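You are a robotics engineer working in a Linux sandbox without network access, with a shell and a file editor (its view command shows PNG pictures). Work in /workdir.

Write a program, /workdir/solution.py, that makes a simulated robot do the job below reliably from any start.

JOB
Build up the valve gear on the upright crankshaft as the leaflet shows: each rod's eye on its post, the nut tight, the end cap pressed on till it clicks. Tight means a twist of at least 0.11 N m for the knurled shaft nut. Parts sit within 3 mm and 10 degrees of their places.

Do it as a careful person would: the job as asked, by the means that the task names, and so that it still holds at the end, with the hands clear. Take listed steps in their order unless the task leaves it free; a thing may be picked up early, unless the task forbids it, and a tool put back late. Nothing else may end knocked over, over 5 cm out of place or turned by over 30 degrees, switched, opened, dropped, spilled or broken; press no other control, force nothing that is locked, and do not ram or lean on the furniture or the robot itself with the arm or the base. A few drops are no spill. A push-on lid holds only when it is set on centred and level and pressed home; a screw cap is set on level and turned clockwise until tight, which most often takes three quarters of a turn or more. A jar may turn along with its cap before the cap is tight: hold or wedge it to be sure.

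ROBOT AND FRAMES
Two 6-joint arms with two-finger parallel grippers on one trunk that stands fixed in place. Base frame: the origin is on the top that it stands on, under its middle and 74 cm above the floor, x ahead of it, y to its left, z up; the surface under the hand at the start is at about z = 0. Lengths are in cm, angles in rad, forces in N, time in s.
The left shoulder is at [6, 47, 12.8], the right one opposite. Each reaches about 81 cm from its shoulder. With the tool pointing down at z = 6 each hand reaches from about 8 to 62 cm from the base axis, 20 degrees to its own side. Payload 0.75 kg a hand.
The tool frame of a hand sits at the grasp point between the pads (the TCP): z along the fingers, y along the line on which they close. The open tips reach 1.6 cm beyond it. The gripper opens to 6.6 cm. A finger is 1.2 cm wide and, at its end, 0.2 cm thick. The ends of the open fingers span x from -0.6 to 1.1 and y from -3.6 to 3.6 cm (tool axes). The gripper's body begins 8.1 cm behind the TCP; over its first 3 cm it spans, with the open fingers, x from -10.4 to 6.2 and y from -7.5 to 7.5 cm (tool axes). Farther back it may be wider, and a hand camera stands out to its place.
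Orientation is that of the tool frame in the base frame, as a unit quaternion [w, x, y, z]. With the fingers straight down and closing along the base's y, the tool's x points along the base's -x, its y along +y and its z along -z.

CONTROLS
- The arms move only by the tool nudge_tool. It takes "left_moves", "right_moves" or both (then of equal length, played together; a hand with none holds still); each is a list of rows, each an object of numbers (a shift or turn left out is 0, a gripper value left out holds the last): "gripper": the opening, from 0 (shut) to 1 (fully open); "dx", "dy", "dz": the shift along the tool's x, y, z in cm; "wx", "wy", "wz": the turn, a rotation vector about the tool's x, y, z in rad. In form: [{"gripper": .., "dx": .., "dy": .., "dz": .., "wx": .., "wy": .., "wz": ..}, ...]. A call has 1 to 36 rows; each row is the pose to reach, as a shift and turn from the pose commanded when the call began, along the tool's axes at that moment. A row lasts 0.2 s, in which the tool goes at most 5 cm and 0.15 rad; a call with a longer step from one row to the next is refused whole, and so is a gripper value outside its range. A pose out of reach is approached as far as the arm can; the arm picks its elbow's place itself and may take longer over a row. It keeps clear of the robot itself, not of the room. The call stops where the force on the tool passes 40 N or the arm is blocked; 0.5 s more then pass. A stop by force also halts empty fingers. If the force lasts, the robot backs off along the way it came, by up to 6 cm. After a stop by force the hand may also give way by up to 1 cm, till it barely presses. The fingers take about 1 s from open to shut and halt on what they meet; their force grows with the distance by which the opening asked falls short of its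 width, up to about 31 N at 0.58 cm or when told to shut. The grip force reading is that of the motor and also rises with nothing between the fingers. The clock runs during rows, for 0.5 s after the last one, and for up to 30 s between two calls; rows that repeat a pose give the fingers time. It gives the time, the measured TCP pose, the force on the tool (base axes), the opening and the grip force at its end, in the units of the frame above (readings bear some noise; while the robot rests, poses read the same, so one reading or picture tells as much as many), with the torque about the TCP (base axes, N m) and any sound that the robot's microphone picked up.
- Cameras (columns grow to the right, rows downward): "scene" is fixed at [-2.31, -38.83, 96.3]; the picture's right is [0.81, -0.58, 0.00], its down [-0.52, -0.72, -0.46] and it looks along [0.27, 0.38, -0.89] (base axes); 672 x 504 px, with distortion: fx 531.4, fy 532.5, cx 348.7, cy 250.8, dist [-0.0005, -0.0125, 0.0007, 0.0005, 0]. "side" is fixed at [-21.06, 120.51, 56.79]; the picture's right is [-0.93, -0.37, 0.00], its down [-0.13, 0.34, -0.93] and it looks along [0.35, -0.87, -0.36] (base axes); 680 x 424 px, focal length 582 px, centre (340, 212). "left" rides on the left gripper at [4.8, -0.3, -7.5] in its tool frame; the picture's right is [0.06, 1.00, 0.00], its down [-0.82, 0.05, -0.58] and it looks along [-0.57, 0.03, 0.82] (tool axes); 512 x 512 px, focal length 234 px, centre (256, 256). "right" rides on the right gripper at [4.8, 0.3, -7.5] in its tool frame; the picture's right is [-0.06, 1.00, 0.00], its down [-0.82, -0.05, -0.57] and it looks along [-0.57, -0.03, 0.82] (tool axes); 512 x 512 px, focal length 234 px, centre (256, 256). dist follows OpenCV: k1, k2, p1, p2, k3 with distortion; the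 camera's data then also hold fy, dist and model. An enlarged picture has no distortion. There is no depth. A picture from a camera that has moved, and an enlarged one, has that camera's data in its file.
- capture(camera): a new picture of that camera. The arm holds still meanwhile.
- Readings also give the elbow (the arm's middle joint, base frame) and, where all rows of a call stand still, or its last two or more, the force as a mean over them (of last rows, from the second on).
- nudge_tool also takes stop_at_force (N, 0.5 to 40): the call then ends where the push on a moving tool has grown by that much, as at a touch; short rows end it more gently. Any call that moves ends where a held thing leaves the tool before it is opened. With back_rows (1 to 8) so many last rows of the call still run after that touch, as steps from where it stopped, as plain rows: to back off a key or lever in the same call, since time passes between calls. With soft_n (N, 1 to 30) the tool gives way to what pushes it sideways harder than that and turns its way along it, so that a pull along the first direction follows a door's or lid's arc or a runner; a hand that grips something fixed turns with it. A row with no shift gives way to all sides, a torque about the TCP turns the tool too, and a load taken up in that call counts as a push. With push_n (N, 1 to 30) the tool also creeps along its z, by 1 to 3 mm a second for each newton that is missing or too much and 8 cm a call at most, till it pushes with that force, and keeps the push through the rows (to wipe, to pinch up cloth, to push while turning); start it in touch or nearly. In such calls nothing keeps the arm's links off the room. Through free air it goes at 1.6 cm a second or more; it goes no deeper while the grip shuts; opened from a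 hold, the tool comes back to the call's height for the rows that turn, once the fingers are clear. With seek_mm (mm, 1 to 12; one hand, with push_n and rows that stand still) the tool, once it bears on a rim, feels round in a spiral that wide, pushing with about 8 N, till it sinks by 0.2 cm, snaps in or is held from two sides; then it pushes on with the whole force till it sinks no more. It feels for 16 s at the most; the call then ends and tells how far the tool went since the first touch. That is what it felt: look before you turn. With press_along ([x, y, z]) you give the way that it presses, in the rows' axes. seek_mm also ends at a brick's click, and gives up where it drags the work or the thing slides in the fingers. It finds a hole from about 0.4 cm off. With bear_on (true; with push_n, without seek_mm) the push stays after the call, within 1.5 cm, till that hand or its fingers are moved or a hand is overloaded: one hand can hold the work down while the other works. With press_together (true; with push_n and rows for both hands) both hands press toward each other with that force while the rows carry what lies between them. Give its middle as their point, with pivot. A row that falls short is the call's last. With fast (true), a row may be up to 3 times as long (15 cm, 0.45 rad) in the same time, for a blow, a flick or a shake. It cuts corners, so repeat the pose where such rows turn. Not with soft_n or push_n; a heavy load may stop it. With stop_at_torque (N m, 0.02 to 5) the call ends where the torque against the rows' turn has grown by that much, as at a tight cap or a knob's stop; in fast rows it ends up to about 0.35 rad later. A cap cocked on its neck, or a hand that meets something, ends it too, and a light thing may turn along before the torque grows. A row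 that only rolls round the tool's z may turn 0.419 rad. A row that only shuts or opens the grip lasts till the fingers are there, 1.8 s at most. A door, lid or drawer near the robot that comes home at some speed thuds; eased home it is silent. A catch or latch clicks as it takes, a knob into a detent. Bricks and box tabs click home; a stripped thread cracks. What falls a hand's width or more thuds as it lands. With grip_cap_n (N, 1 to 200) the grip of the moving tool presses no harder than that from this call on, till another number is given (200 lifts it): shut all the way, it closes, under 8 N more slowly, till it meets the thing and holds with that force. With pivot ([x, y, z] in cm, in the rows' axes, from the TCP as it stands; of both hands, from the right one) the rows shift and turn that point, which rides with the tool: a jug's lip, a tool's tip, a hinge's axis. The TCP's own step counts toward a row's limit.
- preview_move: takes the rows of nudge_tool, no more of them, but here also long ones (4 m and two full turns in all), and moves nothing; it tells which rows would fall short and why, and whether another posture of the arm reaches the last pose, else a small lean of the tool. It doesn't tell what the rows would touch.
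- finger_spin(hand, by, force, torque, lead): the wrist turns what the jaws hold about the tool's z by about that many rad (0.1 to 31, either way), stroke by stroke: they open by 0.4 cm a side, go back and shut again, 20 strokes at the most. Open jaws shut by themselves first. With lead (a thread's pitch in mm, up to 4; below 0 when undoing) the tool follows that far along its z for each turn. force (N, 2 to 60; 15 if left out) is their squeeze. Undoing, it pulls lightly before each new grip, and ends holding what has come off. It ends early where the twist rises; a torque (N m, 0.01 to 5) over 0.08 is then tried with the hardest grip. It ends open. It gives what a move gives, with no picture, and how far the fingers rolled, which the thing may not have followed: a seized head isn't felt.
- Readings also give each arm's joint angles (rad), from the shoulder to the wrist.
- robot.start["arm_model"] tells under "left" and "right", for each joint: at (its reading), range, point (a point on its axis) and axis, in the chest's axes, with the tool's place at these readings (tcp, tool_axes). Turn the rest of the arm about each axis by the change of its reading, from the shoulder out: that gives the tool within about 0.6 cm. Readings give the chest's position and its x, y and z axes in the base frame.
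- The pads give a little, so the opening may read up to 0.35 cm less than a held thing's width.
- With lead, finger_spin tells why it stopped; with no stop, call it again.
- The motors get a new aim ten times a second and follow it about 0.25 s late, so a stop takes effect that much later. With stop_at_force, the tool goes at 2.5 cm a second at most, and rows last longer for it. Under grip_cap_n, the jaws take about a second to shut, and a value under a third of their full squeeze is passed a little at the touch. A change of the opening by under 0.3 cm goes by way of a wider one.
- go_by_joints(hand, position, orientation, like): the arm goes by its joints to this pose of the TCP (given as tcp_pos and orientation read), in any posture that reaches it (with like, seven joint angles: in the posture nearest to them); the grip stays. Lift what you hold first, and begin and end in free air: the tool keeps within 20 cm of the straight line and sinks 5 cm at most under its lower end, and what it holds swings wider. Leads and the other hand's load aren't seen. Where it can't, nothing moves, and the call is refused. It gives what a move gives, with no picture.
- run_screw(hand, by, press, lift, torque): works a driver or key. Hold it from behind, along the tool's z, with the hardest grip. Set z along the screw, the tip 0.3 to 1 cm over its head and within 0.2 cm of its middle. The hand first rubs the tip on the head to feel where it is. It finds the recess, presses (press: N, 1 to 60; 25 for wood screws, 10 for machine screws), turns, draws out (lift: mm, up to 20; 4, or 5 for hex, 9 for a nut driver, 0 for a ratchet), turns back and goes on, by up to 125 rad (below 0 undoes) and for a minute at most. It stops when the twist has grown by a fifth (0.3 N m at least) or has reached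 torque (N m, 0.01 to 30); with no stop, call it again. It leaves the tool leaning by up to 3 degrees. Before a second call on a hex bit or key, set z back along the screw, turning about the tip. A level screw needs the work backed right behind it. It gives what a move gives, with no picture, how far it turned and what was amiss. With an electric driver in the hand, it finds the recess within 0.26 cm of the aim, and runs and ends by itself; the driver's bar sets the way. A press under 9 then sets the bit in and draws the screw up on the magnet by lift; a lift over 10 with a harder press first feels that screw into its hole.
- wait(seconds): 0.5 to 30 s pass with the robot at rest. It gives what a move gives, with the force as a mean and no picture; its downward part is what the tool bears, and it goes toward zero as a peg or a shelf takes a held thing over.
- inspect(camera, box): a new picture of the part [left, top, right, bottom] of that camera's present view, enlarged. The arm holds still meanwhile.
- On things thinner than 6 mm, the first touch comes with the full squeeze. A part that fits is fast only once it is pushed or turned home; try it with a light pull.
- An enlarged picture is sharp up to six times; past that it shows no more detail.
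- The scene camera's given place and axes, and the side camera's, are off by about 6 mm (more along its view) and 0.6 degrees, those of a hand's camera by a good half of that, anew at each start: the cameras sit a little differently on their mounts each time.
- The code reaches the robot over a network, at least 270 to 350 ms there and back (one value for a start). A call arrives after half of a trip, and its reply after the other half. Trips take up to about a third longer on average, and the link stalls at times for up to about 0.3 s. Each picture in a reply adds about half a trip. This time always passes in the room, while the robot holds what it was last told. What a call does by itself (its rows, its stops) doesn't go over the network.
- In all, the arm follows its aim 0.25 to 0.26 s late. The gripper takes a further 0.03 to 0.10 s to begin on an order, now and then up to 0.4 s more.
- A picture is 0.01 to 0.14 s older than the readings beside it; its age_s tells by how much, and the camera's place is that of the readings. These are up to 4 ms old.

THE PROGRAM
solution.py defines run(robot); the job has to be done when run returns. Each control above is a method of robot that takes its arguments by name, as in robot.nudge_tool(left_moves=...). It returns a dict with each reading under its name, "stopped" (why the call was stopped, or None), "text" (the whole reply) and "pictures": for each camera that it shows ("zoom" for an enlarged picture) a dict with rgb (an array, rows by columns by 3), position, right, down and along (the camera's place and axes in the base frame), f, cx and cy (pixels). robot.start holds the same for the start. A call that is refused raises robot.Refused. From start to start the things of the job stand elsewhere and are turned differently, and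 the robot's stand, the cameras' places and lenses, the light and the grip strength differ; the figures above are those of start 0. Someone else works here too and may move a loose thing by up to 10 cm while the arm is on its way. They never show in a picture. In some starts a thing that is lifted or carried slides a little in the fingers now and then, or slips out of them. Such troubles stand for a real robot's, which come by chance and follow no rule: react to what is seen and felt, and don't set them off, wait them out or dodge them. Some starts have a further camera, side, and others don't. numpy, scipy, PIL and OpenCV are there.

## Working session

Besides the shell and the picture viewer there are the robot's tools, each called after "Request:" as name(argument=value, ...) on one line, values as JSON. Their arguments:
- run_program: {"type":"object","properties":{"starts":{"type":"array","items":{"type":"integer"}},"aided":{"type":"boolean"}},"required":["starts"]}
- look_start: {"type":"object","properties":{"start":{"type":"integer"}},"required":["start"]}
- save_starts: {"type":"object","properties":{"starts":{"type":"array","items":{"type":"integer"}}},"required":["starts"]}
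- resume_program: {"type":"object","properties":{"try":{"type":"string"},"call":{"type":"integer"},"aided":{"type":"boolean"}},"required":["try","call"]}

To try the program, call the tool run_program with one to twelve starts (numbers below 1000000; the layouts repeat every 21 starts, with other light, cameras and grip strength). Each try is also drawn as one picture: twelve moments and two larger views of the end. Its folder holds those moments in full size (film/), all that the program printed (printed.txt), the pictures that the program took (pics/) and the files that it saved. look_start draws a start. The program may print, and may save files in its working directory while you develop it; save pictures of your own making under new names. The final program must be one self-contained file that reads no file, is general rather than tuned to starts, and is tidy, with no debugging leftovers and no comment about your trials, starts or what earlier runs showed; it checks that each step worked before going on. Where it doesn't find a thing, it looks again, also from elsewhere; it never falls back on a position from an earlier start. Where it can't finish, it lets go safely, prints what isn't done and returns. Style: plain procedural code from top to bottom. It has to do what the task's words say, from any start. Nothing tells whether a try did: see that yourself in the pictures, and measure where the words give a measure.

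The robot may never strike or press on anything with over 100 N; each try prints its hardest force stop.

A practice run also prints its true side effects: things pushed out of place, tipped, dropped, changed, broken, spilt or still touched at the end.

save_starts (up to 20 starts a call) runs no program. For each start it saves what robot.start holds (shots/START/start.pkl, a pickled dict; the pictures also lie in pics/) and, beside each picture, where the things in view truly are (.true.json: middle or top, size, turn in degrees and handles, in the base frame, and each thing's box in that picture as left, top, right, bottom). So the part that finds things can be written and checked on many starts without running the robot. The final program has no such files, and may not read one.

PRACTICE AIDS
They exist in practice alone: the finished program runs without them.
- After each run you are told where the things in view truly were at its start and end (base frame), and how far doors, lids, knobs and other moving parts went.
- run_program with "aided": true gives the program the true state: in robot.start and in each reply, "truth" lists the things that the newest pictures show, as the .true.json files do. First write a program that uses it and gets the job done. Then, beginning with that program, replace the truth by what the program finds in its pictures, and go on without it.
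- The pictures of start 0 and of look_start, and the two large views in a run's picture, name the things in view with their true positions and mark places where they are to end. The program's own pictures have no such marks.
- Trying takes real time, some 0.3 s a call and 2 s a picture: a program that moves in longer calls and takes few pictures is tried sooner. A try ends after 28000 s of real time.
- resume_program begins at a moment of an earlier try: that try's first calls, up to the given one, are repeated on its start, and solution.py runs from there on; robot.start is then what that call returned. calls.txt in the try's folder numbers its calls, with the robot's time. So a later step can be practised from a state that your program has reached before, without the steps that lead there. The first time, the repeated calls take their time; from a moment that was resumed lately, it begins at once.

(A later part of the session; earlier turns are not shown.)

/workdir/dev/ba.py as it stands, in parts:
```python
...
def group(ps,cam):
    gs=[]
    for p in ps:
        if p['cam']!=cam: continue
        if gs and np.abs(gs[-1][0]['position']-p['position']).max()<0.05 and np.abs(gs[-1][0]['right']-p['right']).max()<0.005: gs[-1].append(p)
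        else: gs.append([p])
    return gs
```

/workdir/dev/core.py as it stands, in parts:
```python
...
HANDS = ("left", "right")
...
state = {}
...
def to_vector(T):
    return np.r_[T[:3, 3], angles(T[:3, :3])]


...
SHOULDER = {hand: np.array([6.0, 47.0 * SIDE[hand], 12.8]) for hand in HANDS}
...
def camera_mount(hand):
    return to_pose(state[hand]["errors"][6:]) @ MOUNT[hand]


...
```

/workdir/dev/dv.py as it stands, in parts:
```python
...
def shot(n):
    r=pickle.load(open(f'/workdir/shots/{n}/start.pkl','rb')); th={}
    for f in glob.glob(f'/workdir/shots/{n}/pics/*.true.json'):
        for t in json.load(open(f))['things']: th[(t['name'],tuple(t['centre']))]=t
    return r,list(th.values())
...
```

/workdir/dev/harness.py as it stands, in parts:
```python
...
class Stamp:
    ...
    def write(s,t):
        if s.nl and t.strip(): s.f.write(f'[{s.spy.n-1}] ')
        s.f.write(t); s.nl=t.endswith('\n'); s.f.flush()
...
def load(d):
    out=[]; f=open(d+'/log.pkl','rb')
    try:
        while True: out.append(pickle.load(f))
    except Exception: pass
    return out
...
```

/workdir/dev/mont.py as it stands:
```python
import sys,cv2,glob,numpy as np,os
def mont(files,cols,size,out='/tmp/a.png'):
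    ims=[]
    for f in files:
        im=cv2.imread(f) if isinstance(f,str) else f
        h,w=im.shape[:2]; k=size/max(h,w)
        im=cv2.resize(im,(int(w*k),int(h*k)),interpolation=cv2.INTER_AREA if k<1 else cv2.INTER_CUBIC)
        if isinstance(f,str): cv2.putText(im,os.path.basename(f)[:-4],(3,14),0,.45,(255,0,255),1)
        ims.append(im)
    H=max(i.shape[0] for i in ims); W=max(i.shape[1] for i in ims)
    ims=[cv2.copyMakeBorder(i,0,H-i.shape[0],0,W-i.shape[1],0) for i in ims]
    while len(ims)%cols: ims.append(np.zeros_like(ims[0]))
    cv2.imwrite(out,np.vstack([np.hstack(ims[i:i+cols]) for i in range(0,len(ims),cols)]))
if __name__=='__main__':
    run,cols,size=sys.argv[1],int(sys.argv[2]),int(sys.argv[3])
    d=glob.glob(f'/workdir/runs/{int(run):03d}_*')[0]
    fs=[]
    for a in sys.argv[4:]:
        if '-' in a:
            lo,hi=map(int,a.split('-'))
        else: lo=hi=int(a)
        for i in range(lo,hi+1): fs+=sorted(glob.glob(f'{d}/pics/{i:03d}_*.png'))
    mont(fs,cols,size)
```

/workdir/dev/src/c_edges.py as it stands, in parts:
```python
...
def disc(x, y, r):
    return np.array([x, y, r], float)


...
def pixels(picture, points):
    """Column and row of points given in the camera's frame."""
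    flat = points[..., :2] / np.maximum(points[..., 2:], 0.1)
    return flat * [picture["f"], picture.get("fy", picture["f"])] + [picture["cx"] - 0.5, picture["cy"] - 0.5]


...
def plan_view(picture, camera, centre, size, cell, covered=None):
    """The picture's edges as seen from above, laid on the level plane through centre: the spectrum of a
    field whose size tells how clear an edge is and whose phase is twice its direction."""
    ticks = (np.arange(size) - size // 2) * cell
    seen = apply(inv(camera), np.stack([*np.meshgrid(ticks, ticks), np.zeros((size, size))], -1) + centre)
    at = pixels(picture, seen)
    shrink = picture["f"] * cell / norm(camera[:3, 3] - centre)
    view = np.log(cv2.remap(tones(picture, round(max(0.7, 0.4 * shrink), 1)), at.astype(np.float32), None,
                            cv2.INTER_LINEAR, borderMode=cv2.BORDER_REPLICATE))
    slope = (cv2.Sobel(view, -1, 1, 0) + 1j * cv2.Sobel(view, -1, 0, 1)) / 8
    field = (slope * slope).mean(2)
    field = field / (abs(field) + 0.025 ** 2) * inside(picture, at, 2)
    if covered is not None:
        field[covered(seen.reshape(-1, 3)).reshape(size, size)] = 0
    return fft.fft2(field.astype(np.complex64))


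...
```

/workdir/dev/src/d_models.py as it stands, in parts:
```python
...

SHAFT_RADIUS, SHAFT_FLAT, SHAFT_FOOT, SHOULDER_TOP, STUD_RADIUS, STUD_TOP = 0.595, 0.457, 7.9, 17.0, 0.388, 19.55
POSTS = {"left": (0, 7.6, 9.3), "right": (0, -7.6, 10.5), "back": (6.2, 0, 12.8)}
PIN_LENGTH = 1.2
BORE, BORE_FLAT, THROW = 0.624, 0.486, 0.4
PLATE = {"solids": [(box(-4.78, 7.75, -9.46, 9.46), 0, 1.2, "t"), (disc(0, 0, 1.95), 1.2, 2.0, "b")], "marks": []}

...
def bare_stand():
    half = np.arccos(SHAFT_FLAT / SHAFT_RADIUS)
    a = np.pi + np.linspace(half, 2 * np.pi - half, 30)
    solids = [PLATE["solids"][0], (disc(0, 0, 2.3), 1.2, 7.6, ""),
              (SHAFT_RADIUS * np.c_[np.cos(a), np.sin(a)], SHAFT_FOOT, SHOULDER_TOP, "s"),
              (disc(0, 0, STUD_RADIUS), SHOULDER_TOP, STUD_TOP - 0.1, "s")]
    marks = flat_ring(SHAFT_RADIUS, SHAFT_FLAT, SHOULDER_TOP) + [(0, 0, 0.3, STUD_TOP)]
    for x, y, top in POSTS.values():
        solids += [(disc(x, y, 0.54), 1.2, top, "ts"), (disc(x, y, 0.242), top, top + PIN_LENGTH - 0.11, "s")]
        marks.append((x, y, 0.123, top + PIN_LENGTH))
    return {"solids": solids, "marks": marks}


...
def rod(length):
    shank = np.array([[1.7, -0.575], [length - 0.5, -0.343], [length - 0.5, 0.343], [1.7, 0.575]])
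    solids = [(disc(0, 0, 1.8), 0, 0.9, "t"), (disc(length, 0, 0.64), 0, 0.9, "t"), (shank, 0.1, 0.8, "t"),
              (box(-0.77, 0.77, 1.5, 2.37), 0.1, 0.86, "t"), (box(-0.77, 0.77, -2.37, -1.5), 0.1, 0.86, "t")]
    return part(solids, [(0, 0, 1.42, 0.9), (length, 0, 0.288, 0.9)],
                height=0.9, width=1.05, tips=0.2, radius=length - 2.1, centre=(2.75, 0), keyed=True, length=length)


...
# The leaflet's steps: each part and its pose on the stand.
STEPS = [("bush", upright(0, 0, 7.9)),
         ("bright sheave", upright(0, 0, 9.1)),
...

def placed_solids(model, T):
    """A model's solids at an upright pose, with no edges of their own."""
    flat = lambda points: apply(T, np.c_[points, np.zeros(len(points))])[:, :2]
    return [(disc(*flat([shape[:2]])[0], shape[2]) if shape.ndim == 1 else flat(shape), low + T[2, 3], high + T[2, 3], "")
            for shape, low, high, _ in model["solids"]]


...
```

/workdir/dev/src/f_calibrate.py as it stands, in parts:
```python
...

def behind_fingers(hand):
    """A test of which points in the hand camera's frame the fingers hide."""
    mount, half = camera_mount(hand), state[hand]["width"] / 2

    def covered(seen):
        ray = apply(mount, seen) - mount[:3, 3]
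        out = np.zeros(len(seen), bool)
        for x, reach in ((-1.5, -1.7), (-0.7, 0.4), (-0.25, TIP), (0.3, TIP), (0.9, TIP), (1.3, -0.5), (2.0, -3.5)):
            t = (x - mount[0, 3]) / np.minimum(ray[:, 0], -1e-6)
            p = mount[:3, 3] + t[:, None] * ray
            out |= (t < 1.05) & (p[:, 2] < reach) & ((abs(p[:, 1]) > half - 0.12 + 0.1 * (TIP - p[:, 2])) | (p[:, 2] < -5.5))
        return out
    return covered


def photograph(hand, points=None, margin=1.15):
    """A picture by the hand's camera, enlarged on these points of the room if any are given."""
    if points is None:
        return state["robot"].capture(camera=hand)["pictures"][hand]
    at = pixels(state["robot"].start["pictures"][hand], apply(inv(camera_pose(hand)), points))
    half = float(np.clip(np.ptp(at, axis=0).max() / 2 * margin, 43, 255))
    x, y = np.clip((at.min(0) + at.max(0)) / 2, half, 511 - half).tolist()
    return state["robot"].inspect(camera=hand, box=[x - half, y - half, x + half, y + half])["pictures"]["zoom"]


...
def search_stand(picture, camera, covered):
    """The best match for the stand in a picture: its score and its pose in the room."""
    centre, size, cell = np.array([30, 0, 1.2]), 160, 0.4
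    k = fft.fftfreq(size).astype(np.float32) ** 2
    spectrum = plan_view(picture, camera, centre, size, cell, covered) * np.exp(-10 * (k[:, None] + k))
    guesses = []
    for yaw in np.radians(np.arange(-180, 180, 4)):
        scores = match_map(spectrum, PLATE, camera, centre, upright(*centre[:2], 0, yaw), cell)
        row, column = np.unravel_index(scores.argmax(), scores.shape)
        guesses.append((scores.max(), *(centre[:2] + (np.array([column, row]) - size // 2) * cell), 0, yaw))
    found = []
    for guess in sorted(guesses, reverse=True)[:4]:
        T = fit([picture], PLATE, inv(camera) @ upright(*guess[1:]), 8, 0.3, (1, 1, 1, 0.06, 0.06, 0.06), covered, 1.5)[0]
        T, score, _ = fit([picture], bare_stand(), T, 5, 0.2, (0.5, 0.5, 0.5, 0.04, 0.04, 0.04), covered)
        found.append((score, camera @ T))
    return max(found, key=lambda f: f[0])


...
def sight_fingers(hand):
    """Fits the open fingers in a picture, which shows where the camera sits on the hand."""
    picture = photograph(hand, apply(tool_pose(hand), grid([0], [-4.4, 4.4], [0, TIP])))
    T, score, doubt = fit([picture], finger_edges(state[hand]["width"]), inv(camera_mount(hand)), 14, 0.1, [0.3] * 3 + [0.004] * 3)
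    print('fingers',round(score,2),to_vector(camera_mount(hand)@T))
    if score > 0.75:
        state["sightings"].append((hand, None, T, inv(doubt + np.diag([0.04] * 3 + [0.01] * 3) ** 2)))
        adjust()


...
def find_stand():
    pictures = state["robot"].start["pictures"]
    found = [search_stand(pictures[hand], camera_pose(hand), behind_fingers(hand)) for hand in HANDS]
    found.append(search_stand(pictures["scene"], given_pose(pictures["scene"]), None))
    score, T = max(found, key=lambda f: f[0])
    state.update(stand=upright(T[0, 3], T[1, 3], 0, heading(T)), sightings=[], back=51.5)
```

```bash
cd /workdir; cat > /tmp/t.py <<'E'
import sys; sys.path.insert(0,'/workdir/dev')
from dv import *
import dev_tools
for n in list(range(21)):
    r,th=shot(n); p=r['pictures']['scene']
    far=[]
    for t in th:
        if 'size' not in t or t['size'][0]>10: continue
        c=np.array(t['centre']); d=min(norm((c-SHOULDER[h])[:2]) for h in HANDS)
        if d>56.5 or d<17: far.append((t['name'].split()[-1],c[:2].tolist(),round(d,1)))
    print(n,np.round(p['position'],0),np.round(p['along'],2),round(p['f']),p['rgb'].shape[:2],'side' in r['pictures'],far)
print(r['pictures']['scene'].keys())
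E
python3 /tmp/t.py; python3 - <<'E'
import sys; sys.path.insert(0,'/workdir/dev')
import harness
L=harness.load('/workdir/runs/010_start0')
print(L[23][3]['text']); print(L[23][3].keys())
E
```

```text
0 [ -2. -39.  96.] [ 0.27  0.38 -0.89] 531 (504, 672) True [('coupling', [49.0, -0.4], np.float64(63.4))]
1 [-9. -0. 65.] [ 0.53 -0.02 -0.85] 311 (504, 672) True [('bush', [53.9, 15.4], np.float64(57.4)), ('collar', [14.6, -33.2], np.float64(16.3)), ('collar', [44.4, 2.3], np.float64(58.9))]
2 [ 41. 101.  95.] [-0.14 -0.72 -0.68] 696 (504, 672) True [('sheave', [42.9, 0.3], np.float64(59.5))]
3 [-25.  71. 116.] [ 0.38 -0.5  -0.78] 696 (504, 672) True [('collar', [46.7, 0.7], np.float64(61.6))]
4 [ 44. 102.  90.] [-0.2  -0.75 -0.63] 696 (504, 672) True []
5 [-30.  52.  72.] [ 0.6  -0.48 -0.64] 696 (504, 672) True [('sheave', [56.3, 20.1], np.float64(57.0)), ('sheave', [46.3, 5.6], np.float64(57.8))]
6 [-33.  61.  72.] [ 0.5  -0.62 -0.61] 614 (504, 672) True [('rod', [45.5, 4.6], np.float64(57.9))]
7 [50. 65. 85.] [-0.24 -0.56 -0.79] 514 (504, 672) True [('sheave', [45.2, 1.6], np.float64(60.0))]
8 [-29.  57.  64.] [ 0.59 -0.56 -0.58] 637 (504, 672) True [('coupling', [46.0, 1.4], np.float64(60.7))]
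9 [-10. -48.  81.] [ 0.39  0.53 -0.75] 564 (504, 672) True [('sheave', [8.4, 34.3], np.float64(12.9)), ('sheave', [55.3, 15.6], np.float64(58.5)), ('sheave', [47.7, 2.9], np.float64(60.7))]
10 [-40.  52.  66.] [ 0.56 -0.62 -0.55] 641 (504, 672) True []
11 [-23.  46.  93.] [ 0.47 -0.39 -0.79] 671 (504, 672) True []
12 [ 48. -39.  90.] [-0.19  0.48 -0.86] 472 (504, 672) True [('flywheel', [42.7, -0.5], np.float64(59.2))]
13 [ 35.  96. 106.] [-0.03 -0.68 -0.73] 672 (504, 672) True [('bush', [55.1, 18.9], np.float64(56.6)), ('sheave', [21.2, 43.2], np.float64(15.7)), ('collar', [43.8, -0.1], np.float64(60.2))]
14 [-17. -48.  93.] [ 0.37  0.41 -0.83] 564 (504, 672) True [('bush', [45.2, -4.0], np.float64(58.2)), ('sheave', [46.8, 2.6], np.float64(60.3)), ('coupling', [9.4, -35.3], np.float64(12.2))]
15 [ 42. 106.  91.] [-0.1  -0.76 -0.64] 696 (504, 672) True [('flywheel', [43.2, -1.1], np.float64(59.1))]
16 [39. 70. 78.] [-0.08 -0.64 -0.76] 545 (504, 672) True [('sheave', [45.7, 5.9], np.float64(57.1)), ('rod', [59.4, 23.2], np.float64(58.5))]
17 [-21. -51.  69.] [ 0.51  0.57 -0.64] 610 (504, 672) True [('sheave', [45.5, 0.4], np.float64(61.1)), ('rod', [58.5, 22.4], np.float64(58.0))]
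18 [47. 54. 92.] [-0.19 -0.5  -0.84] 478 (504, 672) True [('sheave', [43.5, 3.5], np.float64(57.4)), ('rod', [57.8, 21.7], np.float64(57.6)), ('cap', [47.0, -1.4], np.float64(61.3))]
19 [ 18.  77. 123.] [ 0.05 -0.52 -0.85] 696 (504, 672) True [('rod', [58.0, 22.1], np.float64(57.7)), ('sheave', [42.8, 1.4], np.float64(58.6)), ('nut', [44.7, -5.7], np.float64(56.6))]
20 [-27. -48.  70.] [ 0.54  0.56 -0.63] 644 (504, 672) True []
dict_keys(['position', 'right', 'down', 'along', 'f', 'cx', 'cy', 'fy', 'dist', 'model', 'age_s', 'rgb'])
time: 43.0
left_tcp_pos: [20.79, 35.39, 2.26]
left_orientation: [0.022, 0.356, 0.934, 0.009]
left_ft_force: [1.9, -2.3, 0.3]
left_mean force: [1.91, -1.98, -0.46]
left_torque: [-0.13, -0.16, -0.01]
left_grip_width: 2.48
left_grasp_force: 31.0
left_joint angles: [0.7, -0.305, 0.0, 2.651, -0.047, 0.761, 0.003]
left_elbow: [3.4, 49.2, 43.18]
right_tcp_pos: [39.91, -37.19, 25.21]
right_orientation: [0.004, -0.002, 1.0, -0.001]
right_ft_force: [0.3, 0.5, 0.7]
right_mean force: [1.11, 0.6, -0.01]
right_torque: [0.0, 0.05, 0.02]
right_grip_width: 6.6
right_grasp_force: 0.1
right_joint angles: [0.284, -0.024, 0.0, 1.52, -0.003, 1.639, 0.279]
right_elbow: [10.99, -45.5, 42.89]
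left joints allow a turn about the tool's z of: [2.967, -2.967]
chest position: [0.02, 0.01, 12.79]
chest axes: [[1.0, 0.0, 0.0], [0.0, 1.0, 0.0], [0.0, 0.0, 1.0]]
dict_keys(['stopped', 'text', 'time', 'left_tcp_pos', 'left_orientation', 'left_ft_force', 'left_mean force', 'left_torque', 'left_grip_width', 'left_grasp_force', 'left_joint angles', 'left_elbow', 'right_tcp_pos', 'right_orientation', 'right_ft_force', 'right_mean force', 'right_torque', 'right_grip_width', 'right_grasp_force', 'right_joint angles', 'right_elbow', "left joints allow a turn about the tool's z of", 'chest position', 'chest axes', 'truth', 'pictures'])
```

```bash
cd /workdir; python3 - <<'E'
import re
p='dev/src/d_models.py'; s=open(p).read()
s=s.replace("0.595, 0.457, 7.9, 17.0, 0.388, 19.55","0.595, 0.457, 8.0, 17.1, 0.388, 19.65")
s=s.replace('{"left": (0, 7.6, 9.3), "right": (0, -7.6, 10.5), "back": (6.2, 0, 12.8)}','{"left": (0, 7.6, 9.4), "right": (0, -7.6, 10.6), "back": (6.2, 0, 12.9)}')
s=s.replace('0, 1.2, "t"), (disc(0, 0, 1.95), 1.2, 2.0, "b")]','0, PLATE_TOP, "t"), (disc(0, 0, 1.95), PLATE_TOP, 2.1, "b")]')
s=s.replace("PIN_LENGTH = 1.2\n","PLATE_TOP, PIN_LENGTH = 1.3, 1.2\n")
s=s.replace("(disc(0, 0, 2.3), 1.2, 7.6,","(disc(0, 0, 2.3), PLATE_TOP, 7.7,").replace("(disc(x, y, 0.54), 1.2, top","(disc(x, y, 0.54), PLATE_TOP, top")
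a=s.index("STEPS = ["); b=s.index("def placed_solids")
blk=s[a:b]
blk=re.sub(r"(upright\([^,]+, [^,]+, )([0-9.]+)",lambda m:m.group(1)+"%.1f"%(float(m.group(2))+0.1),blk)
s=s[:a]+blk+s[b:]
s=s.replace("radius=length - 2.1, centre=(2.75, 0)","radius=length - 2.2, centre=(3.0, 0)")
open(p,'w').write(s)
p='dev/src/c_edges.py'; s=open(p).read()
s=s.replace('''    """The picture's edges as seen from above, laid on the level plane through centre: the spectrum of a
    field whose size tells how clear an edge is and whose phase is twice its direction."""''','''    """The picture's edges as seen from above, laid on the level plane through centre: a field
    whose size tells how clear an edge is and whose phase is twice its direction."""''')
s=s.replace('''    return fft.fft2(field.astype(np.complex64))
''','''    return field.astype(np.complex64)


def smooth_spectrum(field, cells):
    k = fft.fftfreq(len(field)).astype(np.float32) ** 2
    return fft.fft2(field) * np.exp(-20 * cells ** 2 * (k[:, None] + k))
''')
open(p,'w').write(s)
p='dev/src/f_calibrate.py'; s=open(p).read()
s=s.replace('''    k = fft.fftfreq(size).astype(np.float32) ** 2
    spectrum = plan_view(picture, camera, centre, size, cell, covered) * np.exp(-10 * (k[:, None] + k))
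''','''    spectrum = smooth_spectrum(plan_view(picture, camera, centre, size, cell, covered), 0.7)
''').replace("np.array([30, 0, 1.2])","np.array([30, 0, PLATE_TOP])")
s=s.replace('pixels(state["robot"].start["pictures"][hand], apply','pixels(HAND_LENS, apply')
s=s.replace('''def behind_fingers(hand):''','''HAND_LENS = {"f": 234, "cx": 256, "cy": 256}


def behind_fingers(hand):''')
s=s.replace("    print('fingers',round(score,2),to_vector(camera_mount(hand)@T))\n","")
s=s.replace("sightings=[], back=51.5)","sightings=[], back=51.5, clutter=np.zeros((0, 2)), loose=[])")
open(p,'w').write(s)
E
grep -n "upright" dev/src/d_models.py
python3 - <<'E'
import sys; sys.path.insert(0,'/workdir/dev')
from dv import *
print([ (round(shot(n)[0]['pictures']['left']['f'],1),round(shot(n)[0]['pictures']['right']['f'],1),shot(n)[0]['pictures']['right']['rgb'].shape[0]) for n in range(0,21,2)])
E
```

```text
71:STEPS = [("bush", upright(0, 0, 8.0)),
72:         ("bright sheave", upright(0, 0, 9.2)),
73:         ("bronze rod", upright(0, THROW, 9.4, np.pi / 2)),
74:         ("black sheave", upright(0, 0, 10.4)),
75:         ("bronze rod", upright(0, -THROW, 10.6, -np.pi / 2)),
76:         ("collar", upright(0, 0, 11.6)),
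77:         ("brass sheave", upright(0, 0, 12.7)),
78:         ("green rod", upright(THROW, 0, 12.9)),
79:         ("collar", upright(0, 0, 13.9)),
80:         ("flywheel", upright(0, 0, 15.0)),
81:         ("coupling", upright(0, 0, 16.4)),
82:         ("nut", upright(0, 0, 17.4)),
83:         ("cap", upright(0, 0, 18.6))]
87:    """A model's solids at an upright pose, with no edges of their own."""
[(234.0, 234.0, 512), (234.0, 234.0, 512), (234.0, 234.0, 512), (234.0, 234.0, 512), (234.0, 234.0, 512), (234.0, 234.0, 512), (234.0, 234.0, 512), (234.0, 234.0, 512), (234.0, 234.0, 512), (234.0, 234.0, 512), (234.0, 234.0, 512)]
```

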